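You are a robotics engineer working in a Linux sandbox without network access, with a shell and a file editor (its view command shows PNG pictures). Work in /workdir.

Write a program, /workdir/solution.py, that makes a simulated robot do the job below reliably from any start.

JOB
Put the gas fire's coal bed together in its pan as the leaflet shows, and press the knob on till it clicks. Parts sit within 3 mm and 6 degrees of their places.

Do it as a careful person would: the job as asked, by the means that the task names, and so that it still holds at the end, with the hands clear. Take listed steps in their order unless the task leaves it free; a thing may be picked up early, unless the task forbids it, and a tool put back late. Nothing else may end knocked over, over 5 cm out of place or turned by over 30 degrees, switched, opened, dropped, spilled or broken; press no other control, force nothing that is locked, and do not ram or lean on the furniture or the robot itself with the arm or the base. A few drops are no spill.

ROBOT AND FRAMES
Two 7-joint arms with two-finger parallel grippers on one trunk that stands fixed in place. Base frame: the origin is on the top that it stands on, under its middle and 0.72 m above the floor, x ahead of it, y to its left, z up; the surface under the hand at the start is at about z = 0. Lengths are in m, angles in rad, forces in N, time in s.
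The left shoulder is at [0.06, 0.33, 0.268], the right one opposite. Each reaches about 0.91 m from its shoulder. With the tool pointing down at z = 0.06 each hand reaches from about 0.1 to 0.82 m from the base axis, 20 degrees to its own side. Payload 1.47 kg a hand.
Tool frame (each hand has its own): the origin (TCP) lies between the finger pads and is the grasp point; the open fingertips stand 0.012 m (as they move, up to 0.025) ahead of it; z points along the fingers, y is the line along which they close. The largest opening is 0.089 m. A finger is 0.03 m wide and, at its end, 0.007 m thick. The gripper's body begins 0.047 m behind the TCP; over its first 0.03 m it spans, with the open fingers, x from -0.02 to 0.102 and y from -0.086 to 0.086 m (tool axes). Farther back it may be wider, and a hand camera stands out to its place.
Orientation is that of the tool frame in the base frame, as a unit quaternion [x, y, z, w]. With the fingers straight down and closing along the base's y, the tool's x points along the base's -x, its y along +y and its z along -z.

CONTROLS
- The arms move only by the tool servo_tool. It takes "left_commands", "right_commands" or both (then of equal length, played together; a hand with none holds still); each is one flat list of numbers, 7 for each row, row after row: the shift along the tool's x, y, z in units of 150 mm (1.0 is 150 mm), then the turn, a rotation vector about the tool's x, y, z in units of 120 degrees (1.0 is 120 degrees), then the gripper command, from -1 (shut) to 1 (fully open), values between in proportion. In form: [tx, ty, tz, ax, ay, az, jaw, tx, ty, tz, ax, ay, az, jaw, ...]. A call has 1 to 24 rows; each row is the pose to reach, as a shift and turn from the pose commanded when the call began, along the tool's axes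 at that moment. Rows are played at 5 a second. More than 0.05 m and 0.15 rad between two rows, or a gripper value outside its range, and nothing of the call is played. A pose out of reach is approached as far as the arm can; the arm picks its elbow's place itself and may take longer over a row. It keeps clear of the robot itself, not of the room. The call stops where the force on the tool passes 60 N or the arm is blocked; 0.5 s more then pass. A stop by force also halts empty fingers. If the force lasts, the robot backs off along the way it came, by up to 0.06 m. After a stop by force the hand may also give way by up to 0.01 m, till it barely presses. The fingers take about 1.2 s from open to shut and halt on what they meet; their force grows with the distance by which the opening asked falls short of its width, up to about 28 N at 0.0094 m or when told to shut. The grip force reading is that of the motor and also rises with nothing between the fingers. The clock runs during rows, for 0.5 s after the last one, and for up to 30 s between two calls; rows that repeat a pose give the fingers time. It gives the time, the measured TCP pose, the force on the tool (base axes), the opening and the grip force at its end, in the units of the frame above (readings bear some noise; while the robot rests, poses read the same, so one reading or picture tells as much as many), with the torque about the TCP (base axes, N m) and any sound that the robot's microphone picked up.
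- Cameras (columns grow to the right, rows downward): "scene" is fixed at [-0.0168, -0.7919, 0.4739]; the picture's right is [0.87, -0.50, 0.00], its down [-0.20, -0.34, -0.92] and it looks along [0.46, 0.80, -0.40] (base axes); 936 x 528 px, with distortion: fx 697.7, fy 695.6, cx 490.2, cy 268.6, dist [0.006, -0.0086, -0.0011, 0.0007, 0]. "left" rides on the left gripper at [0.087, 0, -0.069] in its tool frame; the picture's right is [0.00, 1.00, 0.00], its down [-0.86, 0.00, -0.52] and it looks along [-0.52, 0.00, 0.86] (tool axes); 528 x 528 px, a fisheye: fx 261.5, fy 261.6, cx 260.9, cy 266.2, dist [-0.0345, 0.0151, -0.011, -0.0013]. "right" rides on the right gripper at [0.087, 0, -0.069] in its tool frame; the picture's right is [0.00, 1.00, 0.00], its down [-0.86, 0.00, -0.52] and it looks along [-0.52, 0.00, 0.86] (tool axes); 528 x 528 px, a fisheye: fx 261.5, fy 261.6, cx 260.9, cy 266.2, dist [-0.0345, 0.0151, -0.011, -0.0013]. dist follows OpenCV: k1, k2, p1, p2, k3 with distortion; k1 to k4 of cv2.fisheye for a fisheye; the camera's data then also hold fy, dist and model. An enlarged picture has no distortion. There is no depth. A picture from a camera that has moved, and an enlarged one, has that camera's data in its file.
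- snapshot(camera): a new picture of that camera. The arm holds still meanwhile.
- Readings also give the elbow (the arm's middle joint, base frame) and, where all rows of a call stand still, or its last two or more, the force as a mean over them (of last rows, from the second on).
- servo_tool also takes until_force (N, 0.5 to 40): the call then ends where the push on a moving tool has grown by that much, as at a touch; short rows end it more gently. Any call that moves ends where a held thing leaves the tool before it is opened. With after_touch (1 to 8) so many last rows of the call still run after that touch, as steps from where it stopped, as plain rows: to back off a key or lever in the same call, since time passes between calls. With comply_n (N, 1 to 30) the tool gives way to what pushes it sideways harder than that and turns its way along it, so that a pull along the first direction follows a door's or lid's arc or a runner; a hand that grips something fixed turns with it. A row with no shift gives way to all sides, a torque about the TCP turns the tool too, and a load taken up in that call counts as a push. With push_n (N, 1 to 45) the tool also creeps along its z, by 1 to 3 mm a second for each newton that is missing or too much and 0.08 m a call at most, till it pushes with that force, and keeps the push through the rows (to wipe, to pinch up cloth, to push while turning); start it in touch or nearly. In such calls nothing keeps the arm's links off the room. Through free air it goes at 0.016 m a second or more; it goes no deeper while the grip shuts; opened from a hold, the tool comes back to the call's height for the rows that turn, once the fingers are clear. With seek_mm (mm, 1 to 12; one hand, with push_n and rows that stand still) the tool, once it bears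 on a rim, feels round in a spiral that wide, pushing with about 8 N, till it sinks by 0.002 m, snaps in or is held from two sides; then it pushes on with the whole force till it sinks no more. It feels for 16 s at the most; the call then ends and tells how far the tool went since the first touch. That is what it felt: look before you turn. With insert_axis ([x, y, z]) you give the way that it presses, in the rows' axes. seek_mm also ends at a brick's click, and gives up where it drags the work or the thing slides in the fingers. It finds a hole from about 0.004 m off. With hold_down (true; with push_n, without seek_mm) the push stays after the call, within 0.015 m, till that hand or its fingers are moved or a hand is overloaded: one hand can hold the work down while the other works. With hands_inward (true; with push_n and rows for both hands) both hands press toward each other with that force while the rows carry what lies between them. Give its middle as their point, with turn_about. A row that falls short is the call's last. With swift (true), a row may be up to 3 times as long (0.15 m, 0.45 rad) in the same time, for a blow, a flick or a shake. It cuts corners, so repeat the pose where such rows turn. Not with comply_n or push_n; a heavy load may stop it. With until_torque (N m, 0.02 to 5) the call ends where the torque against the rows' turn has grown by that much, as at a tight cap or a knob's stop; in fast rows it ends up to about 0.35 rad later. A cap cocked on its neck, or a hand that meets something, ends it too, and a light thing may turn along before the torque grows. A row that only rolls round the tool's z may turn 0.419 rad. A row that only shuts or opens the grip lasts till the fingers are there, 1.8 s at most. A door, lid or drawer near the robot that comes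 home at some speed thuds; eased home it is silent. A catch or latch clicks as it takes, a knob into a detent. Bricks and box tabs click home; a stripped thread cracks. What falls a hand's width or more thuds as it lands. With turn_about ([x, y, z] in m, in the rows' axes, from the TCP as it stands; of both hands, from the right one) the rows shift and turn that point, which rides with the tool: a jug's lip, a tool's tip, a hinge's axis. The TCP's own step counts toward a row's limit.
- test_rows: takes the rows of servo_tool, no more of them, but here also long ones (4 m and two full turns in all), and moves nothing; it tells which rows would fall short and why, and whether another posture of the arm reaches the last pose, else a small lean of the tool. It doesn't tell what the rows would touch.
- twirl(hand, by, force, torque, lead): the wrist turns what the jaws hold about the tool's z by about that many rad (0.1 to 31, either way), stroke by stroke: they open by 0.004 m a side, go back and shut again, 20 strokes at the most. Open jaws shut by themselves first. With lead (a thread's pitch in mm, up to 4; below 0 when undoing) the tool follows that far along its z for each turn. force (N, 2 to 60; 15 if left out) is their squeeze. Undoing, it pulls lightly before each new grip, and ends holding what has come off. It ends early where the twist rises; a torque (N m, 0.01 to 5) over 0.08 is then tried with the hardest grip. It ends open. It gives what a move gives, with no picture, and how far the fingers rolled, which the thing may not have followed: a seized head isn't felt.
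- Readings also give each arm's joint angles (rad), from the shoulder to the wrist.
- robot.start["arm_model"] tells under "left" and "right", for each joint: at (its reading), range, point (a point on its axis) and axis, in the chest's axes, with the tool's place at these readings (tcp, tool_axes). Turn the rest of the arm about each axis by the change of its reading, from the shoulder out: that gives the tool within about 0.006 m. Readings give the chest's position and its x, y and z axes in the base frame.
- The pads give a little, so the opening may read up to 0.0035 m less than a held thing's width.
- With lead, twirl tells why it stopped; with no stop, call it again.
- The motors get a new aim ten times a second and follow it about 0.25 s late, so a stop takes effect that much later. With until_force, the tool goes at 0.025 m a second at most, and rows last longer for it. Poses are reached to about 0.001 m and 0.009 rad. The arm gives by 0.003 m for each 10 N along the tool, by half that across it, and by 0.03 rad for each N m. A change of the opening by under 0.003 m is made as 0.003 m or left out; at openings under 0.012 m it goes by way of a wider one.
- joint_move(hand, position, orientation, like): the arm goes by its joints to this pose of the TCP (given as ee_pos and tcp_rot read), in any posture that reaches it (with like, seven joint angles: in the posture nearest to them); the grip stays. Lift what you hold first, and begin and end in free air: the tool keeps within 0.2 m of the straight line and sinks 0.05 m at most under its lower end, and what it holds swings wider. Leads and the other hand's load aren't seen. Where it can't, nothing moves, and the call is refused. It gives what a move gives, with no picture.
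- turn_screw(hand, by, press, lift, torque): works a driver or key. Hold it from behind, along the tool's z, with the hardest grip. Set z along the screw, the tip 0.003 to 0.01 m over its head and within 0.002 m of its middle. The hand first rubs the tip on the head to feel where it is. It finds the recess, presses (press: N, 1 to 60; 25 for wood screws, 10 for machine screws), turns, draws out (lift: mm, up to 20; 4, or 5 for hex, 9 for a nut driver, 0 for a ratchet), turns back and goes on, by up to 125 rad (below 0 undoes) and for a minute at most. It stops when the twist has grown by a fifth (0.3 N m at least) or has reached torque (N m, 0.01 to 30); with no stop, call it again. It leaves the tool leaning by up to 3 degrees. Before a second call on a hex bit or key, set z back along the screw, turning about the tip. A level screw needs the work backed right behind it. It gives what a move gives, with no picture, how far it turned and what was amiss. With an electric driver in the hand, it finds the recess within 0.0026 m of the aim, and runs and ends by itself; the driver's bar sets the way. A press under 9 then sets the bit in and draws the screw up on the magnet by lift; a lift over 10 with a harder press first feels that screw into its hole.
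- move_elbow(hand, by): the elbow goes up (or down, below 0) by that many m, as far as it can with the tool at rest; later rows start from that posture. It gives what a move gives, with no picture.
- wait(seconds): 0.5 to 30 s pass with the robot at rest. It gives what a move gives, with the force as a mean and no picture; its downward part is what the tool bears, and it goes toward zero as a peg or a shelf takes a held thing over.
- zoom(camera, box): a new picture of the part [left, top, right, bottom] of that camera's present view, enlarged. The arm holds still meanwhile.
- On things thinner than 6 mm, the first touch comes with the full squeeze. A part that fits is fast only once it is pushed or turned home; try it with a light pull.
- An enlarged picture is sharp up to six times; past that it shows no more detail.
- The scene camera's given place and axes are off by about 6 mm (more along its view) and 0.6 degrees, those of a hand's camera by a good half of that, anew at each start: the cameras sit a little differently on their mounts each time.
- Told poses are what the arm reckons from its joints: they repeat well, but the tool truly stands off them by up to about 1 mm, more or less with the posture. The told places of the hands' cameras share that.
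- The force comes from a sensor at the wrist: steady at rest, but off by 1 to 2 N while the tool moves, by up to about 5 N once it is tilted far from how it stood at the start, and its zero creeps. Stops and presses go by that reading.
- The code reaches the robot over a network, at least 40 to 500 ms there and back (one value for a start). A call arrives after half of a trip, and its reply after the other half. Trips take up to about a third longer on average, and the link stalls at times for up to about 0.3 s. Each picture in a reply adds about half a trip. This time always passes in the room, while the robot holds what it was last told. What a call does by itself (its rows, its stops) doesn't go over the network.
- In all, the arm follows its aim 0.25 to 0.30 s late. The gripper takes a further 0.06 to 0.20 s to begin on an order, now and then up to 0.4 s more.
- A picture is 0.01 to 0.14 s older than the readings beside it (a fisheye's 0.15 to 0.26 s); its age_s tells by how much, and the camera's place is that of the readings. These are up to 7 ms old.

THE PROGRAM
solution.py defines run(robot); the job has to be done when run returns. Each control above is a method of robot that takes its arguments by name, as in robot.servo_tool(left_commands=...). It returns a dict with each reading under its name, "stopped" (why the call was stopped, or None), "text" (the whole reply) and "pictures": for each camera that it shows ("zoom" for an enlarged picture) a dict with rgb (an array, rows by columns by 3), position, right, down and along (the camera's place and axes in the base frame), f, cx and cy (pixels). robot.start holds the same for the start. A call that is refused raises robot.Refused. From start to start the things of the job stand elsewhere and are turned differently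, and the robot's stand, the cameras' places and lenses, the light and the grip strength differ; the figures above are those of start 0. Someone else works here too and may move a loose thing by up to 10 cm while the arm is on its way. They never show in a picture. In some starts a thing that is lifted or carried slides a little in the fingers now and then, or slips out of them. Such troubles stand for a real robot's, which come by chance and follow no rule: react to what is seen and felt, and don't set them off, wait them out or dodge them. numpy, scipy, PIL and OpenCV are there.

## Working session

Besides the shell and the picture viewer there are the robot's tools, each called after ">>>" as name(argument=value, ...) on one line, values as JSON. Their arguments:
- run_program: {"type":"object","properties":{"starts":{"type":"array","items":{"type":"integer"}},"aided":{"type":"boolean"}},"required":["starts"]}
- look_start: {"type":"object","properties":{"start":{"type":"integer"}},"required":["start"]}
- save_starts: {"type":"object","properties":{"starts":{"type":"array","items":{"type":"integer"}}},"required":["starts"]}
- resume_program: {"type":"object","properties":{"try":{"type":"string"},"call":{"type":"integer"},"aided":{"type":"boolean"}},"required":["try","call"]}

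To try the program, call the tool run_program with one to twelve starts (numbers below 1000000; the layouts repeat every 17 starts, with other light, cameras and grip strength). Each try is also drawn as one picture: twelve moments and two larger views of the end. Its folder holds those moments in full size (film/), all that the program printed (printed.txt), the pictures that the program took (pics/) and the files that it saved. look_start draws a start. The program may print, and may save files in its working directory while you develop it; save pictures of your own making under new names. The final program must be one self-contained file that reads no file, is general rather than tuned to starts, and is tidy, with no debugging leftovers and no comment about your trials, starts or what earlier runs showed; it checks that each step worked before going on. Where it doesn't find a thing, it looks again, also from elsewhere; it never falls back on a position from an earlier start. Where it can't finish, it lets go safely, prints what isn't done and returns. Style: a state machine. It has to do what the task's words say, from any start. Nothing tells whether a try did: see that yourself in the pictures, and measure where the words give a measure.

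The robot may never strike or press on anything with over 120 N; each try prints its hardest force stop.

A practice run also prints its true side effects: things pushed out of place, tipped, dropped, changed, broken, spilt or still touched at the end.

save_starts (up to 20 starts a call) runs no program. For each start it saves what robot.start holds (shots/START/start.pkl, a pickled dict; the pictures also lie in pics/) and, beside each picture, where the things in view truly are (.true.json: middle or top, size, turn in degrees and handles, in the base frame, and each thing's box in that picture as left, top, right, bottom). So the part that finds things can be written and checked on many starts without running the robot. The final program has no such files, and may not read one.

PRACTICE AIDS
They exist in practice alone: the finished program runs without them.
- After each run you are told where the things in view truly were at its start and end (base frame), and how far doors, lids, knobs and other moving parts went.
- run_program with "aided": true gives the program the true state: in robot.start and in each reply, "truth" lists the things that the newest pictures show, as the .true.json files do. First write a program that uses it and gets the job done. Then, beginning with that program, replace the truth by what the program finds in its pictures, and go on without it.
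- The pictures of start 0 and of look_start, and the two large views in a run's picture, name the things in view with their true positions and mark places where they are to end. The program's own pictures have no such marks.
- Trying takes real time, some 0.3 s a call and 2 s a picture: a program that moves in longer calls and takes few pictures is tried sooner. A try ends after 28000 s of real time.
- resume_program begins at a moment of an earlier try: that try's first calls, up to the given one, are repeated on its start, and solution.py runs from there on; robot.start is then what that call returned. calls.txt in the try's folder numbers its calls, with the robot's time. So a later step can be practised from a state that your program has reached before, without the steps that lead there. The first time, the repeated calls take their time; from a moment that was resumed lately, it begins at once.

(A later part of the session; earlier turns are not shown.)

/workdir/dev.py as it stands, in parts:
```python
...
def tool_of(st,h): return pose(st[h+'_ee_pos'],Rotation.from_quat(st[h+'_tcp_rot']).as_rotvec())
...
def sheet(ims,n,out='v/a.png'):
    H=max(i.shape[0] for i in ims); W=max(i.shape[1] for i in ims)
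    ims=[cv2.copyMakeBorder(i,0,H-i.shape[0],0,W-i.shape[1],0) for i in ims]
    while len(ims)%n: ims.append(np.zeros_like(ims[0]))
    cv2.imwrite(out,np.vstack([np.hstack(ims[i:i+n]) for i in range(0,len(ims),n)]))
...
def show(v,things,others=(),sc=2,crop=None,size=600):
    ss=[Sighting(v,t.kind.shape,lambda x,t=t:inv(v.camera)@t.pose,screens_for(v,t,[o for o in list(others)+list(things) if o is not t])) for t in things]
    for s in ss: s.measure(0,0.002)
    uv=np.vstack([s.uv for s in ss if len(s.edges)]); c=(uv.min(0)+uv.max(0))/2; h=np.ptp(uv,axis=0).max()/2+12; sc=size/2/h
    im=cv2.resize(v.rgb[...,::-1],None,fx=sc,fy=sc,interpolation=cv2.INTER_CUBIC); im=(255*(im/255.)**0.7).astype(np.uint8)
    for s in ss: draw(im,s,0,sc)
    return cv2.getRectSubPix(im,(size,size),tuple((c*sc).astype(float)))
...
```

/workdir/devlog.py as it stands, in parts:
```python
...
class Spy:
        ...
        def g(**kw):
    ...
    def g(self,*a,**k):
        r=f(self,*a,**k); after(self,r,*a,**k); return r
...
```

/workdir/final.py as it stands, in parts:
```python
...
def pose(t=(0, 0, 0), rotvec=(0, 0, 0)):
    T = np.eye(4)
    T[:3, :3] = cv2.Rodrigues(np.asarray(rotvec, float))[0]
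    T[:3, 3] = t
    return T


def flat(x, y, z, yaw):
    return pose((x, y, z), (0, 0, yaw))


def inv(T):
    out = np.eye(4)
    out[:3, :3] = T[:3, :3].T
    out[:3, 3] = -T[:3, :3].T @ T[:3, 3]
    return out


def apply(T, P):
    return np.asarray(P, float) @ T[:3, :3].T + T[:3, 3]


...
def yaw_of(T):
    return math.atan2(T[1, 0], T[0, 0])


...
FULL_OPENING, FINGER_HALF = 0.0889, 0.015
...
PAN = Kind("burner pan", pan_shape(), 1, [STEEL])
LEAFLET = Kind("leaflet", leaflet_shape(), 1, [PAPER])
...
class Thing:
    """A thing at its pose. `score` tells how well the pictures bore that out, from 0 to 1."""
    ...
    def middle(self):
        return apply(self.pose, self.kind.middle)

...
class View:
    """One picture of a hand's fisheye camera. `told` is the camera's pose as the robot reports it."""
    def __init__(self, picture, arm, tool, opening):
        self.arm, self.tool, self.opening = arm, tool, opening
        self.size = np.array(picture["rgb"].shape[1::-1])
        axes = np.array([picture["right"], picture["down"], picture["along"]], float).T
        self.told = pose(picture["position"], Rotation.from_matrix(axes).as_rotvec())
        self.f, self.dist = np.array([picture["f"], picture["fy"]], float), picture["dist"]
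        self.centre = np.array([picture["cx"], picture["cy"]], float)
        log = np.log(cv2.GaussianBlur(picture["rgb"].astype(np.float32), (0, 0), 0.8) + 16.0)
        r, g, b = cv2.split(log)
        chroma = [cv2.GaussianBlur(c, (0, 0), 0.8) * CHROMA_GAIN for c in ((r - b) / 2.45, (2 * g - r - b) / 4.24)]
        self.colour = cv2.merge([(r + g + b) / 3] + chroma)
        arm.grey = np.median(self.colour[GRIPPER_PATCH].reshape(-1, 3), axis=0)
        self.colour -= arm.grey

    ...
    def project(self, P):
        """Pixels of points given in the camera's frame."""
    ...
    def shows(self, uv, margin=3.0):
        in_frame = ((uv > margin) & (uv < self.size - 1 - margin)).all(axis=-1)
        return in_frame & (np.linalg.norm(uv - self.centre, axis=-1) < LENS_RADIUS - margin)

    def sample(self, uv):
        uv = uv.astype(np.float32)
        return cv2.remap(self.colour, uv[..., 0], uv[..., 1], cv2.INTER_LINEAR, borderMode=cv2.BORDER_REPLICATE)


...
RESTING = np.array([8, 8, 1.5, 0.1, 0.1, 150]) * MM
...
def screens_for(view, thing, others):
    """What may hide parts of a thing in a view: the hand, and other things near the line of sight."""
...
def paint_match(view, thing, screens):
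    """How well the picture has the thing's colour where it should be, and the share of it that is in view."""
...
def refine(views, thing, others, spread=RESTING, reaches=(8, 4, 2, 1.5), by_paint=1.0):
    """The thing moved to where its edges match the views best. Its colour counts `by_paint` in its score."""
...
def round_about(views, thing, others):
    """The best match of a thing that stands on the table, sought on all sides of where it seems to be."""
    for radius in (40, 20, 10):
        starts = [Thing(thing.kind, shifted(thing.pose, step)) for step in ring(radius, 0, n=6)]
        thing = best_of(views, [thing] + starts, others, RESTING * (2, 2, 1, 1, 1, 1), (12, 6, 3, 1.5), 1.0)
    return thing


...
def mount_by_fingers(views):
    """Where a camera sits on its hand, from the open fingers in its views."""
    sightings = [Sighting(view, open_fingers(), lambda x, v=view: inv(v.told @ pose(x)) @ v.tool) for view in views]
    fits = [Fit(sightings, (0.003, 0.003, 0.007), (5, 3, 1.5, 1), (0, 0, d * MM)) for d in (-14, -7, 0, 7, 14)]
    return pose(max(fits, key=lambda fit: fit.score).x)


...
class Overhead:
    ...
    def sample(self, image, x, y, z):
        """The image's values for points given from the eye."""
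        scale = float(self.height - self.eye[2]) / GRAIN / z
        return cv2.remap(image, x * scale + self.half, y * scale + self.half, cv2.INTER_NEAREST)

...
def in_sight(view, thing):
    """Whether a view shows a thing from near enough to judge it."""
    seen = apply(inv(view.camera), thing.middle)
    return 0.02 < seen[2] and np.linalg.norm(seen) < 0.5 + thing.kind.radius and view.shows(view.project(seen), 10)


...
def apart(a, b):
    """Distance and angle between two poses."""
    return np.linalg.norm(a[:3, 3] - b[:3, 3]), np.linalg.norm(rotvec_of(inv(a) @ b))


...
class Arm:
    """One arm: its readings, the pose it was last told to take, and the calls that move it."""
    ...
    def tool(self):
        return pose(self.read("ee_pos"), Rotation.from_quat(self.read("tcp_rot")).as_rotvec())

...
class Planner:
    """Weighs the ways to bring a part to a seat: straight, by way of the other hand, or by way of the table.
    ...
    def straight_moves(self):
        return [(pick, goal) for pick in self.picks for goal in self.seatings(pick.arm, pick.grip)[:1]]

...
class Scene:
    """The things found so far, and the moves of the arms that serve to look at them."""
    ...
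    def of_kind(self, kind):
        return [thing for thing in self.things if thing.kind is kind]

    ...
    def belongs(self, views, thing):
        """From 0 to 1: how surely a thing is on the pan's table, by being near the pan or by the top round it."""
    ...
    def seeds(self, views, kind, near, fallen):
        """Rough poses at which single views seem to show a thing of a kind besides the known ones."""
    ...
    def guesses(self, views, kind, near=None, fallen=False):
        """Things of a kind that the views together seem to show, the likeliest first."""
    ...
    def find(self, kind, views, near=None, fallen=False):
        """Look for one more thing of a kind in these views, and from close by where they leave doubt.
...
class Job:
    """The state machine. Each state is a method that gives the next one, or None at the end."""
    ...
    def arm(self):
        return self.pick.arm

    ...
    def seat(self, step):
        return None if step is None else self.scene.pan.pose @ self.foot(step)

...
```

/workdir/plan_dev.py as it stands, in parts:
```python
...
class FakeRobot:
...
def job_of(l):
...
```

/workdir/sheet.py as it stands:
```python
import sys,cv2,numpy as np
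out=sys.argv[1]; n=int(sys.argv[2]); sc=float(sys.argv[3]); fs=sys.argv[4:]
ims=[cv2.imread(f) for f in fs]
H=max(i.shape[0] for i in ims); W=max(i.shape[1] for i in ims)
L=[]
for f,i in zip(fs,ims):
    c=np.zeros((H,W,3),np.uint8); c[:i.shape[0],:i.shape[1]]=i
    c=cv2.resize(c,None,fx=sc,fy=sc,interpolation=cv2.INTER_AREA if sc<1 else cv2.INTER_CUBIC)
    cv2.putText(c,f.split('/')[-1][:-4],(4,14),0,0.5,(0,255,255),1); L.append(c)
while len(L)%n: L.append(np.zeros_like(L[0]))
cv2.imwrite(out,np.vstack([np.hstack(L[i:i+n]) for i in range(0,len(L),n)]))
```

```bash
cd /workdir && head -60 runs/047_start70010/dev.txt | cut -c1-220; ls runs/046_start70010/pics/*.png | head -50 | xargs -n1 basename | tr '\n' ' '; echo; ls runs/047_start70010/pics/*.png | head -50 | xargs -n1 basename| tr '\n' ' '; cat stock.py; cat bench.py | head -50
```

```text
start call 0 t 0 cpu 0
find_pan call 9 t 19 cpu 0
    guesses burner pan 1 []
    guesses burner pan 1 [(0.8, [441, 221, 23], 0), (0.69, [432, 161, 23], 0), (0.49, [463, 173, 21], 0)]
    guesses burner pan 1 [(0.55, [444, 217, 26], 0), (0.47, [434, 157, 26], 0), (0.42, [447, 231, 24], 0)]
    guesses burner pan 1 []
    guesses burner pan 1 []
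    guesses burner pan 1 [(0.51, [438, 203, 23], 0), (0.47, [430, 157, 24], 0), (0.28, [419, 217, 18], 0)]
    guesses burner pan 1 [(0.8, [441, 221, 23], 0), (0.69, [432, 161, 23], 0), (0.49, [463, 173, 21], 0)]
    guesses leaflet 6 [(0.44, [666, 223, 128], 0), (0.34, [717, 294, 128], 0)]
calibrate call 36 t 57 cpu 15
    calib right True [ 0.5 -4.1  2.2] [2.5 5.2 2.6] err [-0.3 -1.2 -1.2] tilt 0/0 dyaw -1
    calib left True [ 2.1  2.1 -0.5] [3.7 8.9 2.8] err [-1.4 -1.  -1.7] tilt 0/0 dyaw -1
take_stock call 67 t 136 cpu 21
    edges [('thin', 0.798, -8.2), ('thin', 0.414, -10.2), ('wall', 0.756, -9.0)] ['leaflet 0.44 at [659. 224. 129.] lean 0']
    guesses burner plaque 12 [(0.63, [336, 485, 9], 0), (0.42, [361, 480, 9], 0), (0.29, [307, 491, 10], 0)]
    closer burner plaque 0.81 at [334. 486.   8.] lean 0 err [-0.8 -1.2 -1.3] tilt 0/0 dyaw -1 call 76
    guesses coal support 12 [(0.66, [450, 571, 21], 0), (0.37, [470, 562, 21], 0), (0.34, [426, 581, 21], 0)]
      holes 19.9 lean 0 views 2
      holes 0.0 lean 90 views 2
      holes 0.0 lean 180 views 2
      holes 0.0 lean 90 views 2
    closer coal support 0.83 at [449. 572.  20.] lean 0 err [-0.1 -1.  -1.4] tilt 0/0 dyaw -0 call 84
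    guesses fret stand 12 [(0.59, [370, -114, 5], 0), (0.42, [368, -124, 5], 0), (0.37, [365, -148, 6], 0)]
    closer fret stand 0.72 at [ 369. -114.    6.] lean 0 err [-1.5 -0.2 -1.3] tilt 0/0 dyaw -1 call 93
    guesses cheek rack 12 [(0.48, [173, -100, 5], 0), (0.38, [182, -100, 5], 0), (0.32, [184, -109, 5], 0)]
    closer cheek rack 0.60 at [ 173. -100.    6.] lean 0 err [-1.7 -0.3 -1.3] tilt 0/0 dyaw -1 call 101
    guesses side cheek 12 [(0.55, [170, -70, 53], 0), (0.52, [176, -130, 52], 0), (0.29, [195, -70, 51], 0)]
    closer side cheek 0.72 at [171. -70.  53.] lean 0 err [-1.4 -0.4 -1.3] tilt 0/0 dyaw -1 call 121
    guesses side cheek 12 [(0.53, [176, -130, 52], 0), (0.27, [176, -130, 54], 0), (0.26, [403, -82, 54], 0)]
      test_rows 134 left hand would fall short: row 2, 3, 4, 5, 6, 7, 8, 9, 10, 11, 12, 13, 14, 15, 16, 17 (row 2: the arm would meet the other arm; short by 0.003 m and 0.087 rad;
      test_rows 135 left hand would fall short: row 1, 2, 3, 4, 5, 6, 7, 8, 9, 10, 11, 12, 13, 14, 15, 16, 17, 18, 19 (row 1: the arm would meet the other arm; short by 0.018 m and
      test_rows 136 left hand would fall short: row 1, 2, 3, 4, 5, 6, 7, 8, 9, 10, 11, 12, 13, 14, 15, 16, 17, 18, 19, 20 (row 1: the arm would meet the other arm; short by 0.018 m
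      test_rows 137 left hand would fall short: row 1, 2, 3, 4, 5, 6, 7, 8, 9, 10, 11, 12, 13, 14, 15, 16, 17, 18, 19, 20, 21, 22 (row 1: the arm would meet the other arm; short by
      test_rows 138 left hand would fall short: row 1, 2, 3, 4, 5, 6, 7, 8, 9, 10, 11, 12, 13, 14, 15, 16, 17, 18, 19, 20 (row 1: the arm would meet the other arm; short by 0.02 m 
      test_rows 139 left hand would fall short: row 1, 2, 3, 4, 5, 6, 7, 8, 9, 10, 11, 12, 13, 14, 15, 16, 17, 18, 19, 20, 21, 22 (row 1: the arm would meet the other arm; short by
      test_rows 140 left hand would fall short: row 1, 2, 3, 4, 5, 6, 7, 8, 9, 10, 11, 12, 13, 14, 15, 16, 17, 18, 19, 20, 21, 22, 23, 24 (row 1: the arm would meet the other arm; 
      test_rows 141 left hand would fall short: row 1, 2, 3, 4, 5, 6, 7, 8, 9, 10, 11, 12, 13, 14, 15, 16, 17, 18, 19, 20, 21, 22, 23, 24 (row 1: the arm would meet the other arm; 
      test_rows 142 left hand would fall short: row 3, 4, 5, 6, 7, 8, 9, 10, 11, 12, 13, 14, 15, 16, 17, 18, 19, 20, 21, 22, 23 (row 3: the arm would meet the other arm; short by 0
      test_rows 143 left hand would fall short: row 18, 19, 20 (row 18: the arm would meet the other arm; short by 0.012 m and 0.017 rad; no clear posture reaches the last pose fro
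      test_rows 144 left hand would fall short: row 1, 2, 3, 4, 5, 6, 7, 8, 9, 10, 11, 12, 13, 14, 15, 16, 17, 18, 19, 20, 21 (row 1: the arm would meet the other arm; short by 0.0
      test_rows 145 left hand would fall short: row 12, 13, 14, 15, 16, 17, 18, 19, 20 (row 12: the arm would meet the other arm; short by 0.003 m and 0.07 rad; no clear posture re
      test_rows 146 left hand would fall short: row 11, 12, 13, 14, 15, 16, 17, 18, 19, 20, 21, 22 (row 11: the arm would meet the other arm; short by 0.007 m and 0.105 rad; no cle
      test_rows 147 left hand would fall short: row 2, 3, 4, 5, 6, 7, 8, 9, 10, 11, 12, 13, 14, 15, 16 (row 2: the arm would meet the other arm; short by 0.006 m and 0.122 rad; no 
      test_rows 148 left hand would fall short: row 1, 2, 3, 4, 5, 6, 7, 8, 9, 10, 11, 12, 13, 14, 15, 16, 17, 18 (row 1: the arm would meet the other arm; short by 0.018 m and 0.0
      test_rows 149 left hand would fall short: row 19, 20, 21 (row 19: the arm would meet the other arm; short by 0.006 m and 0.017 rad; no clear posture reaches the last pose fro
      travel failed left [ 0.46 -1.44  0.18  0.3  -0.04 -1.7 ] [ 0.53 -1.35  0.18  0.07  0.29 -0.22] call 149
      test_rows 150 left hand would fall short: row 2, 3, 4, 5, 6, 7, 8, 9, 10, 11, 12, 13, 14, 15, 16, 17, 18, 19, 20, 21 (row 2: the arm would meet the other arm; short by 0.004 
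      test_rows 151 left hand would fall short: row 3, 4, 5, 6, 7, 8, 9, 10, 11, 12, 13, 14, 15, 16, 17, 18, 19, 20, 21, 22 (row 3: the arm would meet the other arm; short by 0.004
      test_rows 152 left hand would fall short: row 1, 2, 3, 4, 5, 6, 7, 8, 9, 10, 11, 12, 13, 14, 15, 16, 17, 18, 19, 20, 21, 22, 23 (row 1: the arm would meet the other arm; shor
      test_rows 153 left hand would fall short: row 1, 2, 3, 4, 5, 6, 7, 8, 9, 10, 11, 12, 13, 14, 15, 16, 17, 18, 19, 20, 21, 22, 23, 24 (row 1: the arm would meet the other arm; 
      test_rows 154 left hand would fall short: row 1, 2, 3, 4, 5, 6, 7, 8, 9, 10, 11, 12, 13, 14, 15, 16, 17, 18, 19, 20, 21, 22, 23, 24 (row 1: the arm would meet the other arm; 
      test_rows 155 left hand would fall short: row 1, 2, 3, 4, 5, 6, 7, 8, 9, 10, 11, 12, 13, 14, 15, 16, 17, 18, 19, 20, 21, 22, 23, 24 (row 1: the arm would meet the other arm; 
      test_rows 156 left hand would fall short: row 1, 2, 3, 4, 5, 6, 7, 8, 9, 10, 11, 12, 13, 14, 15, 16, 17, 18, 19, 20, 21, 22, 23, 24 (row 1: the arm would meet the other arm; 
      test_rows 157 left hand would fall short: row 1, 2, 3, 4, 5, 6, 7, 8, 9, 10, 11, 12, 13, 14, 15, 16, 17, 18, 19, 20, 21, 22, 23, 24 (row 1: the arm would meet the other arm; 
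      test_rows 158 left hand would fall short: row 3, 4, 5, 6, 7, 8, 9, 10, 11, 12, 13, 14, 15, 16, 17, 18, 19, 20, 21, 22, 23 (row 3: the arm would meet the other arm; short by 0
      test_rows 159 left hand would fall short: row 24 (row 24: the arm would meet the other arm; short by 0.019 m and 0.017 rad; no clear posture reaches the last pose from here; 
      test_rows 160 left hand would fall short: row 1, 2, 3, 4, 5, 6, 7, 8, 9, 10, 11, 12, 13, 14, 15, 16, 17, 18, 19, 20, 21, 22, 23, 24 (row 1: the arm would meet the other arm; 
      test_rows 161 left hand would fall short: row 12, 13, 14, 15, 16, 17, 18, 19, 20, 21, 22, 23 (row 12: the arm would meet the other arm; short by 0.005 m and 0.105 rad; no cle
      test_rows 162 left hand would fall short: row 1, 2, 3, 4, 5, 6, 7, 8, 9, 10, 11, 12, 13, 14, 15, 16, 17, 18, 19, 20, 21, 22, 23, 24 (row 1: the arm would meet the other arm; 
000_left.png 000_right.png 000_scene.png 017_left.png 021_left.png 026_left.png 035_right.png 040_right.png 044_right.png 051_right.png 055_right.png 060_right.png 068_right.png 074_right.png 079_right.png 089_left.png 095_left.png 100_left.png 106_left.png 111_left.png 116_left.png 120_left.png 126_left.png 131_left.png 136_left.png 140_left.png 145_left.png 149_left.png 154_left.png 158_left.png 162_left.png 167_left.png 171_left.png 192_left.png 214_left.png 219_left.png 223_left.png 228_left.png 232_left.png 236_left.png 241_left.png 245_left.png 251_left.png 258_left.png 262_left.png 266_left.png 272_left.png 275_left.png 284_left.png 292_left.png 
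000_left.png 000_right.png 000_scene.png 017_left.png 021_left.png 026_left.png 035_right.png 040_right.png 045_right.png 052_right.png 058_right.png 063_right.png 073_left.png 079_left.png 084_left.png 090_left.png 095_left.png 100_left.png 104_left.png 110_left.png 115_left.png 120_left.png 124_left.png 129_left.png 133_left.png 138_left.png 142_left.png 147_left.png 152_left.png 156_left.png 160_left.png 228_right.png 233_right.png 238_right.png 242_right.png 246_right.png 251_right.png 256_right.png 261_right.png 266_right.png 275_left.png 279_left.png 283_left.png 288_left.png 291_left.png 300_left.png 306_left.png 310_left.png 314_left.png 318_left.png 
HOOKS.append(lambda job,name,state: (lambda:None) if name=="take_stock" else None)
_hunt=Scene.hunt
_n=[0]
def _h(s,k,*a):
    _n[0]+=1
    if _n[0]>1: say("    HUNT skipped",k.name); return None
    return _hunt(s,k,*a)
Scene.hunt=_h
_bel=Scene.belongs
def _b(s,v,t):
    r=_bel(s,v,t)
    if r<0.95 and t.score>0.5: say("      belongs %.2f"%r,_t(t))
    return r
Scene.belongs=_b
from plan_dev import *
import time
def prep(d):
    R=Run(d); l0=R.log[0]; rb=FakeRobot(l0['st']); arms=[Arm(rb,dict(rb.start),n) for n in('left','right')]; sc=Scene(arms)
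    R.arms={a.name:a for a in arms}
    ls=[l for l in R.log if l['tag'] in('find_pan','calibrate')][:12]
    vs=[R.view(l) for l in ls]
    for a in arms: a.mount=mount_by_fingers([v for v in vs[:6] if v.arm is a])
    T={}
    for v in vs:
        for t in v.l['truth']:
            if t['name'] in globals()['TK']: T[(t['name'],tuple(np.round(t['centre'][:2],2)))]=Thing(TK[t['name']],from_truth(t))
    return R,sc,arms,vs,list(T.values())
TK=dict(KINDS); TK["gas fire leaflet"]=LEAFLET
import dev; dev.KINDS.update(TK)
if __name__=='__main__':
  for d in sorted(glob.glob('runs/'+sys.argv[1]+'*')):
    t0=time.time(); R,sc,arms,vs,T=prep(d); out=[]
    def judge(gs,kind):
        tr=[t for t in T if t.kind is kind]
        good=[max([g.score for g in gs if np.linalg.norm(g.middle[:2]-t.middle[:2])<(0.012 if kind is not LEAFLET else 0.04) and (kind is COAL or turned_from(g,t.pose)<0.2)],default=0) for t in tr]
        bad=max([g.score for g in gs if min([np.linalg.norm(g.middle[:2]-t.middle[:2]) for t in tr],default=1)>0.012 and not any(collide(g,t) for t in tr)],default=0)
        out.append('%s %s/%02d'%(kind.name.split()[-1][:4],','.join('%02d'%(100*x) for x in good),100*bad))
    gs=[g for v in vs[:6] for g in sc.guesses([v],PAN,rests_of(PAN))]; judge(gs,PAN)
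    sc.pan=max(gs,key=lambda g:g.score); sc.things.append(sc.pan); tp=[t for t in T if t.kind is PAN][0]; out.append(str(((sc.pan.middle-tp.middle)*1000).round().astype(int)))
    gs=sc.guesses(vs[:6],LEAFLET,rests_of(LEAFLET)); judge(gs,LEAFLET); sc.things+=[t for t in T if t.kind is LEAFLET]
    for a in arms:
        cv=[v for v in vs[6:] if v.arm is a][:3]
        if cv:
            m,p=calibrate(cv,sc.pan,sc.others(sc.pan)); a.mount=a.mount@m; sc.pan.pose=p.pose; sc.table=p.pose[2,3]; out.append('c%.2f'%p.score)
            sc.ground=(np.median(colours_around(cv,p,sc.table),axis=0),(0.45,0.15,0.05))
    for k in (RACK,STAND,PLAQUE,SUPPORT,CHEEK,FRET,COAL,KNOB):
        judge(sc.guesses(vs,k,rests_of(k)),k); 
        if k not in(RACK,STAND): sc.things+=[t for t in T if t.kind is k]
    print(d[-3:],' '.join(out),'%.0fs'%(time.time()-t0),flush=True)
```

```bash
cd /workdir && grep -v "test_rows" runs/047_start70010/dev.txt | sed -n 30,62p | cut -c1-200; cat plan_dev.py; sed -n 1,60p dev.py
```

```text
    guesses side cheek 12 [(0.53, [176, -130, 52], 0), (0.27, [176, -130, 54], 0), (0.26, [403, -82, 54], 0)]
      travel failed left [ 0.46 -1.44  0.18  0.3  -0.04 -1.7 ] [ 0.53 -1.35  0.18  0.07  0.29 -0.22] call 149
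      travel failed left [ 0.46 -1.44  0.18  0.3  -0.04 -1.7 ] [ 0.53 -1.29  0.18 -0.07  0.29  0.25] call 165
      travel failed left [ 0.46 -1.44  0.18  0.3  -0.04 -1.7 ] [ 0.49 -1.33  0.19  0.    0.   -0.24] call 181
    closer side cheek 0.64 at [ 177. -130.   53.] lean 0 err [-1.2 -0.  -1.3] tilt 0/0 dyaw -1 call 203
    guesses brass fret 12 [(0.61, [370, -114, 39], 0), (0.49, [371, -105, 39], 0), (0.43, [368, -124, 40], 0)]
    closer brass fret 0.65 at [ 370. -114.   39.] lean 0 err [-0.5 -0.1 -1.7] tilt 0/0 dyaw -0 call 224
    guesses moulded coal 12 [(0.81, [454, -83, 15], 0), (0.7, [595, -108, 15], 0), (0.66, [459, -19, 16], 0)]
    guesses moulded coal 12 [(0.7, [595, -108, 15], 0), (0.66, [459, -19, 16], 0), (0.6, [595, -108, 15], 0)]
    guesses moulded coal 12 [(0.66, [459, -19, 16], 0), (0.25, [131, 279, 17], 0)]
    closer moulded coal 0.94 at [460. -19.  16.] lean 0 err [ 0.6 -0.8 -1.2] tilt 0/0 dyaw 1 call 233
    guesses valve knob 12 [(0.7, [264, 323, 6], 0), (0.31, [124, 282, 5], 0), (0.27, [505, 359, 7], 0)]
CHOSE burner plaque left step 0 cost 0.0 lean 0 width 0.038 open 0.058
approach burner plaque call 237 t 412 cpu 102
    recheck True err [-0.7 -1.1 -1.3] tilt 0/0 dyaw -1
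grasp burner plaque call 241 t 418 cpu 103
    recheck True err [-0.8 -1.2 -1.3] tilt 0/0 dyaw -1
lift burner plaque call 246 t 426 cpu 103
    held 0.95 slid [-0.5  0.5 -0.6] [-0.1 -0.1  0.3] err [-0.  -0.8 -0.6] tilt 0/0 dyaw -0
carry burner plaque call 249 t 429 cpu 103
    GOAL seat 5.3 yaw -0 tilt 0
align burner plaque call 251 t 435 cpu 103
    held 0.92 slid [-0.6  0.6 -0.5] [-0.1 -0.   0.2] err [-0.9  0.2 -1.4] tilt 0/0 dyaw -1
    pan True 0.94 err [-0.9 -0.3 -2. ] tilt 0/0 dyaw -1
    held 0.90 slid [-0.6  0.3 -0.5] [-0.1  0.   0.2] err [-0.9 -0.  -1.3] tilt 0/0 dyaw -0
    pan True 0.92 err [-0.6 -0.4 -2. ] tilt 0/0 dyaw -1
insert burner plaque call 257 t 441 cpu 104
    -> release miss 0
check burner plaque call 261 t 448 cpu 104
    pan True 0.92 err [-1.6 -0.7 -1.8] tilt 0/0 dyaw -1
    sits True burner plaque 0.95 [-0.1 -0.1  0.5] 0.1 deg err [-1.6 -0.7 -0.9] tilt 0/0 dyaw -1
CHOSE coal support left step 1 cost 1.0 lean 0 width 0.050 open 0.070
approach coal support call 266 t 452 cpu 105
from dev import *
for f in sorted(glob.glob('/workdir/src/[e-h]_*.py')): exec(compile(open(f).read(),f,'exec'))
START=pickle.load(open(sorted(glob.glob('shots/*/start.pkl'))[0],'rb'))
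NAMES={k.name:k for k in (PAN,RACK,STAND,PLAQUE,SUPPORT,CHEEK,FRET,COAL,KNOB,LEAFLET)}
class FakeRobot:
    Refused=ValueError
    def __init__(s,st={}): s.start=dict(START); s.start.update(st)
    def test_rows(s,**k): return {"text":"ok"}
def job_of(l):
    job=Job(FakeRobot(l['st'])); sc=job.scene; cur=None
    for name,T,seated,moving in l['things']:
        t=Thing(NAMES[name],T); sc.things.append(t)
        if seated: sc.seated.append(t)
        if moving: cur=t
        if name=='burner pan': sc.pan=t
    sc.table=l['table']; sc.ground=l['ground']; sc.on_table=l.get('on_table') or sc.on_table+[t.middle[:2] for t in sc.things]
    sc.beyond=[Thing({k.name:k for k in(WALL,NEIGHBOUR)}[n],T) for n,T in l.get('beyond',[])]
    for a in job.arms:
        a.mount=l['mounts'][a.name]
        if 'gripped' in l: a.gripped,a.slide=l['gripped'][a.name]
    return job,sc,cur
def layout(i):
    job=Job(FakeRobot()); sc=job.scene
    for t in pickle.load(open('layouts.pkl','rb'))[i]:
        if t['name'] in KINDS: sc.things.append(Thing(KINDS[t['name']],from_truth(t)))
    sc.pan=sc.of_kind(PAN)[0]; sc.table=sc.pan.pose[2,3]; sc.on_table+=[t.middle[:2] for t in sc.things]
    for a in job.arms: a.aim=a.parked
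    return job,sc
def lean_deg(T): return round(math.degrees(lean_of(T@TOOL_DOWN)))
def with_beyond(sc,name):
    B={**pickle.load(open('beyond0.pkl','rb')),**pickle.load(open('beyond1.pkl','rb'))}
    sc.beyond=[Thing({k.name:k for k in(WALL,NEIGHBOUR)}[n],T) for n,T in B[name]]
import pickle,glob,sys
for f in sorted(glob.glob('/workdir/src/[a-d]_*.py')): exec(compile(open(f).read(),f,'exec'))
np.set_printoptions(precision=3,suppress=True,linewidth=170)
def tool_of(st,h): return pose(st[h+'_ee_pos'],Rotation.from_quat(st[h+'_tcp_rot']).as_rotvec())
def overlay(s,x,sc=1.0,reach=0.002):
    s.measure(x,reach)
    im=cv2.resize(s.view.rgb[...,::-1],None,fx=sc,fy=sc,interpolation=cv2.INTER_CUBIC)
    return draw(im,s,x,sc)
def draw(im,s,x,sc=1.0):
    if len(s.edges):
        gap,tr=s.match(x,0.6*MM)
        for u,t in zip(s.uv,tr):
            cv2.circle(im,(int((u[0]+.5)*sc*16-8),int((u[1]+.5)*sc*16-8)),14,(0,255,0) if t>0.4 else (255,0,255),-1,cv2.LINE_AA,4)
    return im
def sheet(ims,n,out='v/a.png'):
    H=max(i.shape[0] for i in ims); W=max(i.shape[1] for i in ims)
    ims=[cv2.copyMakeBorder(i,0,H-i.shape[0],0,W-i.shape[1],0) for i in ims]
    while len(ims)%n: ims.append(np.zeros_like(ims[0]))
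    cv2.imwrite(out,np.vstack([np.hstack(ims[i:i+n]) for i in range(0,len(ims),n)]))
def rectify(view,rel,xs,ys,res,plane=lambda X,Y:np.stack([X,Y,0*X],-1),grid=10):
    X,Y=np.meshgrid(np.arange(xs[0],xs[1],res),np.arange(ys[1],ys[0],-res))
    uv=view.project(apply(rel,plane(X,Y)*MM))
    im=view.sample(uv,view.rgb)[...,::-1].copy()
    for x in np.arange(math.ceil(xs[0]/grid)*grid,xs[1],grid):
        c=int(round((x-xs[0])/res)); cv2.putText(im,f'{x:g}',(c-8,10),0,0.35,(0,255,255))
        for y in np.arange(math.ceil(ys[0]/grid)*grid,ys[1],grid):
            cv2.drawMarker(im,(c,int(round((ys[1]-y)/res))),(0,255,255),0,5)
    for y in np.arange(math.ceil(ys[0]/grid)*grid,ys[1],grid): cv2.putText(im,f'{y:g}',(0,int((ys[1]-y)/res)+4),0,0.35,(0,255,255))
    return im
KINDS={k.name:k for k in (PAN,RACK,STAND,PLAQUE,SUPPORT,CHEEK,FRET,COAL,KNOB)}; KINDS["gas fire leaflet"]=LEAFLET
def from_truth(t):
    k=KINDS[t["name"]]; T=flat(t["centre"][0],t["centre"][1],t["foot_top_z"][0],math.radians(t["yaw"]))
    return T@pose((0.03,0,0)) if k is PAN else T
class FakeArm:
    def __init__(s,name): s.name=name; s.mount=np.eye(4); s.grey=0
class Run:
    def __init__(s,d):
        s.d=d if d.startswith('runs') else glob.glob('runs/'+d)[0]; s.log=pickle.load(open(s.d+'/log.pkl','rb')); s.arms={h:FakeArm(h) for h in('left','right')}
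        fs=[f for f in sorted(glob.glob(s.d+'/pics/*.png'),key=lambda f:int(f.split('/')[-1].split('_')[0])) if not f.split('/')[-1].startswith('000')]
        if len(fs)!=len(s.log): print('count mismatch',s.d,len(fs),len(s.log))
        for l,f in zip(s.log,fs): l['file']=f
    def view(s,l):
        if isinstance(l,int): l=s.log[l]
        pic=dict(l['pic']); pic['rgb']=cv2.imread(l['file'])[...,::-1].copy(); h=l['cam']
        v=View(pic) if h=='scene' else View(pic,s.arms[h],tool_of(l['st'],h),l['st'][h+'_grip_width'])
        v.l=l; v.rgb=pic['rgb']; return v
    def views(s,tag): return [s.view(l) for l in s.log if l['tag'].startswith(tag)]
def truths(v,kind=None): return [Thing(KINDS[t['name']],from_truth(t)) for t in v.l['truth'] if t['name'] in KINDS and (kind is None or KINDS[t['name']] is kind)]
def mounted(d):
    R=Run(d); M=pickle.load(open('mounts.pkl','rb'))
    for h,a in R.arms.items(): a.mount=M.get((R.d,h),np.eye(4)); a.pan=M.get((R.d,h,'pan'))
    return R
def show(v,things,others=(),sc=2,crop=None,size=600):
    ss=[Sighting(v,t.kind.shape,lambda x,t=t:inv(v.camera)@t.pose,screens_for(v,t,[o for o in list(others)+list(things) if o is not t])) for t in things]
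    for s in ss: s.measure(0,0.002)
    uv=np.vstack([s.uv for s in ss if len(s.edges)]); c=(uv.min(0)+uv.max(0))/2; h=np.ptp(uv,axis=0).max()/2+12; sc=size/2/h
    im=cv2.resize(v.rgb[...,::-1],None,fx=sc,fy=sc,interpolation=cv2.INTER_CUBIC); im=(255*(im/255.)**0.7).astype(np.uint8)
    for s in ss: draw(im,s,0,sc)
    return cv2.getRectSubPix(im,(size,size),tuple((c*sc).astype(float)))
def levelled(d):
```

```bash
cd /workdir && cat > raw.py <<'EOF'
from plan_dev import *
import json
_l=pickle.load(open('runs/047_start70010/log.pkl','rb'))
def _camtool(h):
    l=[l for l in _l if l['cam']==h][0]; p=l['pic']; A=np.array([p['right'],p['down'],p['along']]).T
    return inv(pose(p['position'],Rotation.from_matrix(A).as_rotvec()))@tool_of(l['st'],h)
CT={h:_camtool(h) for h in('left','right')}
def rawviews(d,arms,upto=10**9,count=None):
    out=[]
    for f in sorted(glob.glob(d+'/pics/*.png'),key=lambda f:int(f.split('/')[-1].split('_')[0])):
        n,h=f.split('/')[-1][:-4].split('_'); n=int(n)
        if n==0 or n>upto: continue
        p=json.load(open(f[:-4]+'.json')); p['rgb']=cv2.imread(f)[...,::-1].copy()
        A=np.array([p['right'],p['down'],p['along']]).T
        v=View(p,arms[h=='right'],pose(p['position'],Rotation.from_matrix(A).as_rotvec())@CT[h],FULL_OPENING); v.rgb=p['rgb']; v.n=n; out.append(v)
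        if count and len(out)==count: break
    return out
def startup(d,verbose=True):
    job=Job(FakeRobot()); sc=job.scene; vs=rawviews(d,job.arms,count=12)
    for a in job.arms: a.mount=mount_by_fingers([v for v in vs[:6] if v.arm is a])
    best=max(vs[:6],key=lambda view:max((p.score for p in sc.guesses([view],PAN)),default=0))
    sc.pan=sc.find(PAN,[best]); sc.table=sc.pan.pose[2,3]
    return job,sc,vs
EOF
cat > t61.py <<'EOF'
from raw import *
d='runs/046_start70010'
job,sc,vs=startup(d)
print(sc.pan.middle,[(v.n,v.arm.name,v.tool[:3,3]) for v in vs])
print([(g.score,g.middle,np.degrees(yaw_of(g.pose))) for g in sc.guesses(vs[:6],LEAFLET)])
print([(g.score,g.middle,np.degrees(yaw_of(g.pose))) for g in sc.guesses(vs[6:9],LEAFLET)])
EOF
python t61.py; python sheet.py v/a.png 3 0.8 runs/046_start70010/pics/0{17_left,21_left,26_left,35_right,40_right,44_right,51_right,55_right,60_right}.png
```

```text
[0.441 0.22  0.023] [(17, 'left', array([0.323, 0.575, 0.34 ])), (21, 'left', array([0.42, 0.33, 0.34])), (26, 'left', array([0.324, 0.084, 0.341])), (35, 'right', array([ 0.324, -0.575,  0.34 ])), (40, 'right', array([ 0.42 , -0.33 ,  0.341])), (44, 'right', array([ 0.322, -0.086,  0.34 ])), (51, 'right', array([ 0.323, -0.575,  0.338])), (55, 'right', array([ 0.421, -0.33 ,  0.34 ])), (60, 'right', array([ 0.324, -0.085,  0.34 ])), (68, 'right', array([0.326, 0.229, 0.24 ])), (74, 'right', array([0.487, 0.078, 0.24 ])), (79, 'right', array([0.385, 0.121, 0.169]))]
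[(np.float64(0.342584557699144), array([0.717, 0.294, 0.128]), np.float64(31.860929611862407)), (np.float64(0.3336516210595367), array([0.728, 0.123, 0.127]), np.float64(0.9186780031582921))]
[(np.float64(0.4703861453403948), array([0.727, 0.123, 0.127]), np.float64(0.5954618269863889)), (np.float64(0.28820728549708713), array([0.54 , 0.039, 0.127]), np.float64(22.258209443986136))]
```

View /workdir/v/a.png

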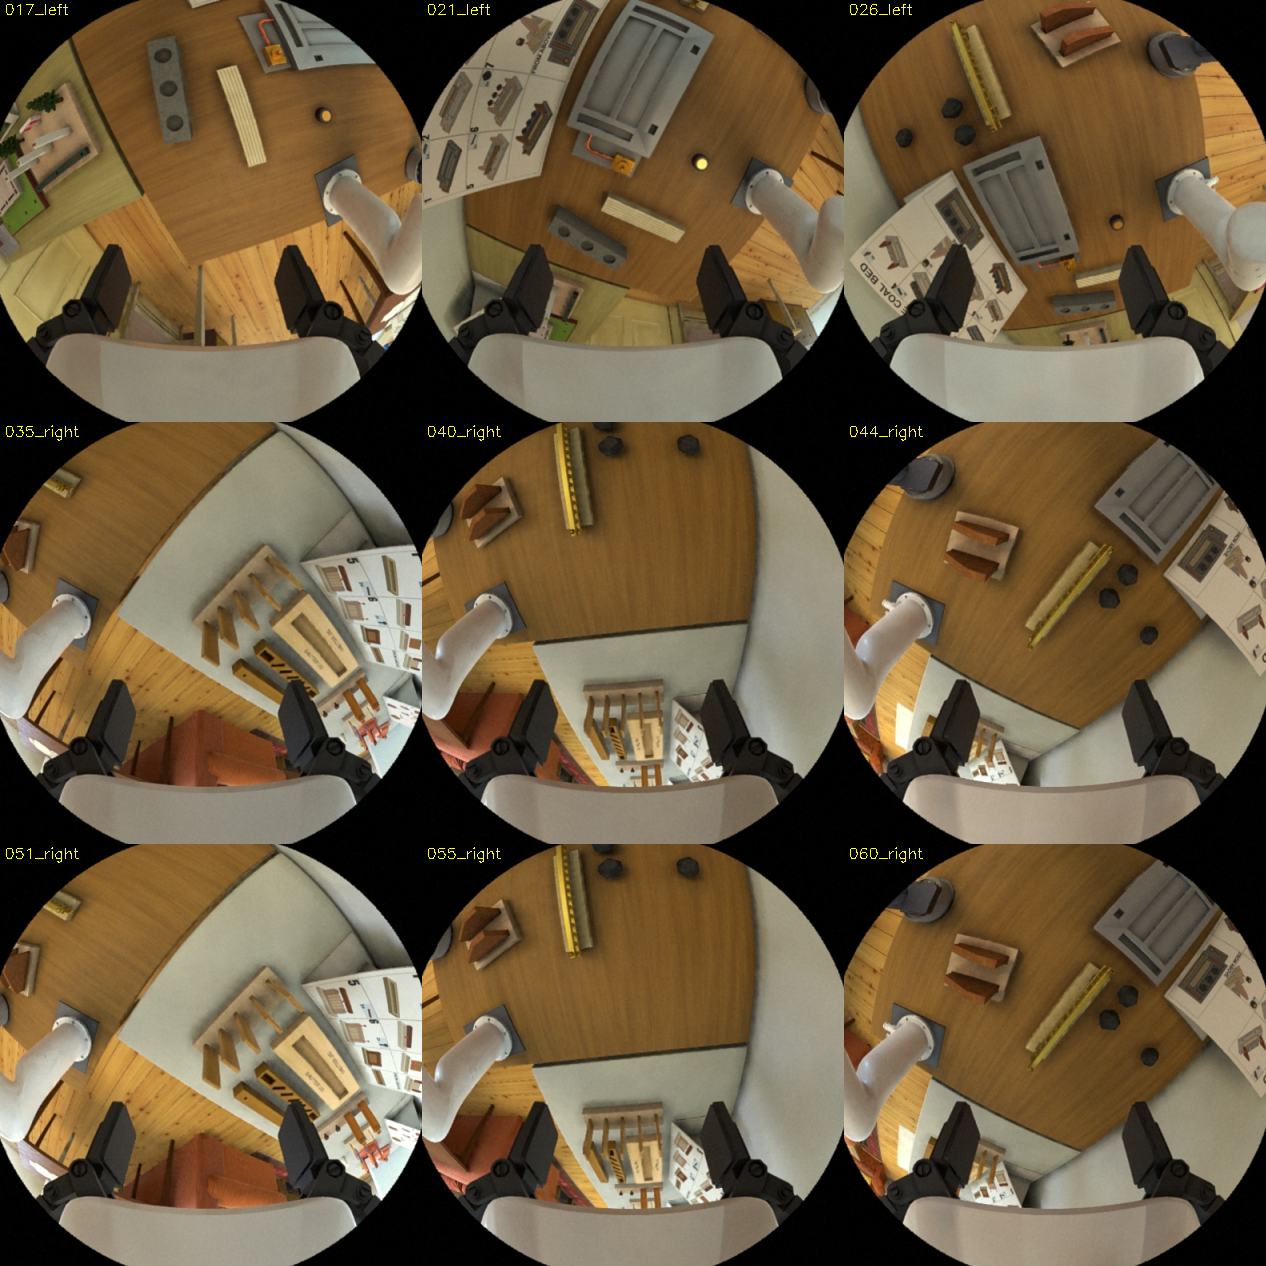

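```bash
cd /workdir && cat > t62.py <<'EOF'
from raw import *
d='runs/046_start70010'
job,sc,vs=startup(d)
true=Thing(LEAFLET,flat(0.661,0.227,sc.table,math.radians(-97)))
false=sc.guesses(vs[6:9],LEAFLET)[0]
allv=rawviews(d,job.arms,count=15); use=allv[:6]+allv[9:15]
L=pickle.load(open('runs/047_start70010/log.pkl','rb'))
ims=[]
for v in vs[:6]:
    if in_sight(v,true):
        a=refine([v],true,[sc.pan],RESTING,(6,3,1.5),0.0); b=refine([v],true,[sc.pan],RESTING,(6,3,1.5),1.0)
        pts=apply(inv(v.camera)@true.pose,LEAFLET.inner); uv=v.project(pts); ok=v.shows(uv)
        print(v.n,a.score,b.score,paint_match(v,true,screens_for(v,true,[sc.pan])),np.median(v.sample(uv[None,ok])[0],axis=0),sc.belongs([v],true))
        ims.append(show(v,[a],[sc.pan],size=500))
sheet(ims,3)
print('seeds',[(round(s.score,2),s.middle[:2].round(2),round(math.degrees(yaw_of(s.pose)))) for s in sc.seeds(vs[:6],LEAFLET,None,False)])
for a in job.arms: a.mount=L[-1]['mounts'][a.name]
f2=round_about([v for v in use if in_sight(v,false)],false,[sc.pan]); print('false after stock',f2.score,f2.middle,math.degrees(yaw_of(f2.pose)))
t2=round_about([v for v in use if in_sight(v,true)],true,[sc.pan]); print('true after stock',t2.score,t2.middle,math.degrees(yaw_of(t2.pose)))
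l=[l for l in L if l['tag']=='approach moulded coal'][-1]
for P in (t2.pose,f2.pose):
    j,s,cur=job_of(l); s.of_kind(LEAFLET)[0].pose=P
    print([len(Planner(s,cur,j.seat(7),t).straight_moves()) for t in (False,True)])
EOF
python t62.py; ls runs | wc -l; ls runs/*/log.pkl | wc -l
```

```text
21 0.9268539453757114 0.8138690680788931 (0.6055657734690206, 0.625) [-0.409  0.143  0.009] 1.0
26 0.8358691142966971 0.8358691142966971 (0.6545261091790834, 0.8125) [-0.342  0.128  0.011] 1.0
seeds [(np.float64(0.39), array([0.69, 0.12]), 1), (np.float64(0.36), array([ 0.71, -0.44]), -11), (np.float64(0.35), array([ 0.48, -0.92]), -96), (np.float64(0.34), array([0.71, 0.36]), 25), (np.float64(0.33), array([0.54, 0.12]), -6), (np.float64(0.32), array([0.54, 0.12]), -6), (np.float64(0.32), array([0.69, 0.31]), 32), (np.float64(0.31), array([ 0.51, -0.87]), 82), (np.float64(0.3), array([0.56, 0.27]), 56), (np.float64(0.29), array([ 0.68, -0.43]), -9), (np.float64(0.28), array([0.55, 0.23]), 55), (np.float64(0.28), array([ 0.52, -0.91]), 84), (np.float64(0.28), array([ 0.66, -0.42]), -9), (np.float64(0.24), array([ 0.53, -0.84]), 85), (np.float64(0.24), array([ 0.68, -0.45]), -15), (np.float64(0.23), array([0.57, 0.3 ]), 54), (np.float64(0.22), array([0.5 , 0.74]), 69), (np.float64(0.18), array([0.01, 0.34]), 31), (np.float64(0.16), array([0.62, 0.34]), 68), (np.float64(0.14), array([0.47, 0.28]), 81), (np.float64(0.14), array([-0.01,  0.37]), 2), (np.float64(0.12), array([ 0.09, -0.22]), -103), (np.float64(0.11), array([ 0.09, -0.27]), -115), (np.float64(0.02), array([0.05, 0.28]), -157)]
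false after stock 0.25385126924352464 [0.754 0.124 0.126] 2.573036196254888
true after stock 0.7083095914229203 [0.659 0.224 0.129] -96.80846514511751
[143, 2675]
[156, 2872]
185
135
```

View /workdir/v/a.png

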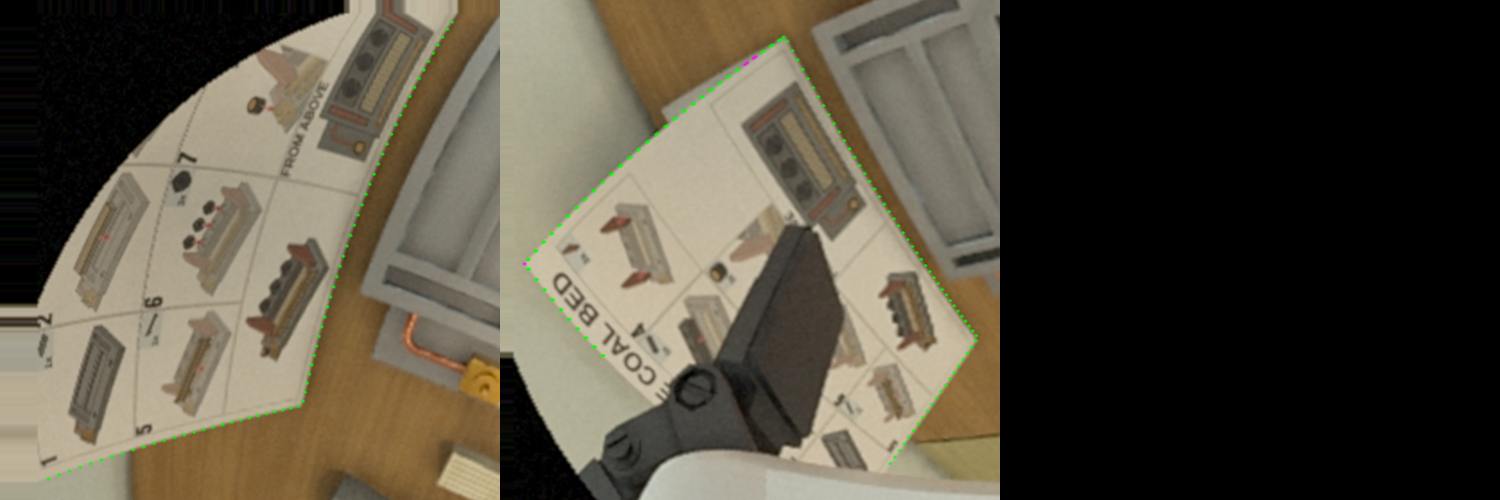

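```bash
cd /workdir && cat >> raw.py <<'EOF'
def replay(d,until='choose',verbose=False):
    job=Job(FakeRobot()); sc=job.scene; vs=rawviews(d,job.arms,count=70); todo=list(vs)
    for a in job.arms: a.aim=a.parked
    def travel(s,arm,end):
        ok=todo[0].arm is arm and apart(todo[0].tool,end)[0]<0.012 and apart(todo[0].tool,end)[1]<0.1
        if verbose: print('travel',arm.name,end[:3,3],todo[0].n,todo[0].tool[:3,3],ok)
        if ok: arm.aim=end
        return ok
    Scene.travel=travel; Arm.look=lambda a:todo.pop(0)
    def park(s,a): a.aim=a.parked
    Scene.park=park
    state=job.find_pan
    while state.__name__!=until: state=state()
    return job,sc,vs,todo
EOF
cat > t63.py <<'EOF'
from raw import *
job,sc,vs,todo=replay('runs/046_start70010')
print('next view',todo[0].n)
for t in sc.things+sc.beyond: print(t.kind.name,round(t.score,2),t.pose[:3,3],round(math.degrees(yaw_of(t.pose))))
L=pickle.load(open('runs/047_start70010/log.pkl','rb'))
l=[l for l in L if l['tag']=='approach moulded coal'][-1]
for leaf,bey in itertools.product((0,1),(0,1)):
    j,s,cur=job_of(l)
    if leaf: s.of_kind(LEAFLET)[0].pose=sc.of_kind(LEAFLET)[0].pose
    if bey: s.beyond=sc.beyond
    print(leaf,bey,[len(Planner(s,cur,j.seat(7),t).straight_moves()) for t in (False,True)])
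EOF
time python t63.py
```

```text
next view 245
burner pan 0.81 [ 0.435  0.188 -0.005] -99
leaflet 0.47 [ 0.738  0.122 -0.007] 2
burner plaque 0.81 [ 0.334  0.486 -0.005] 168
coal support 0.84 [ 0.449  0.572 -0.005] -23
fret stand 0.72 [ 0.37  -0.114 -0.005] -99
cheek rack 0.65 [ 0.173 -0.1   -0.005] -85
side cheek 0.72 [ 0.171 -0.07   0.003] -85
side cheek 0.74 [ 0.177 -0.13   0.003] -85
brass fret 0.65 [ 0.369 -0.114  0.003] -99
moulded coal 0.73 [ 0.454 -0.083 -0.005] -8
moulded coal 0.71 [ 0.595 -0.108 -0.005] 44
moulded coal 0.69 [ 0.459 -0.019 -0.005] -100
valve knob 0.7 [ 0.264  0.323 -0.005] -73
things beside the table 0.0 [ 0.     0.796 -0.005] 82
things beside the table 0.0 [ 0.    -0.412 -0.005] -100
wall 0.0 [ 0.756  0.    -0.005] -9
0 0 [143, 2674]
0 1 [143, 2674]
1 0 [154, 2864]
1 1 [154, 2864]
real	3m40.976s
user	4m29.212s
sys	0m1.245s
```

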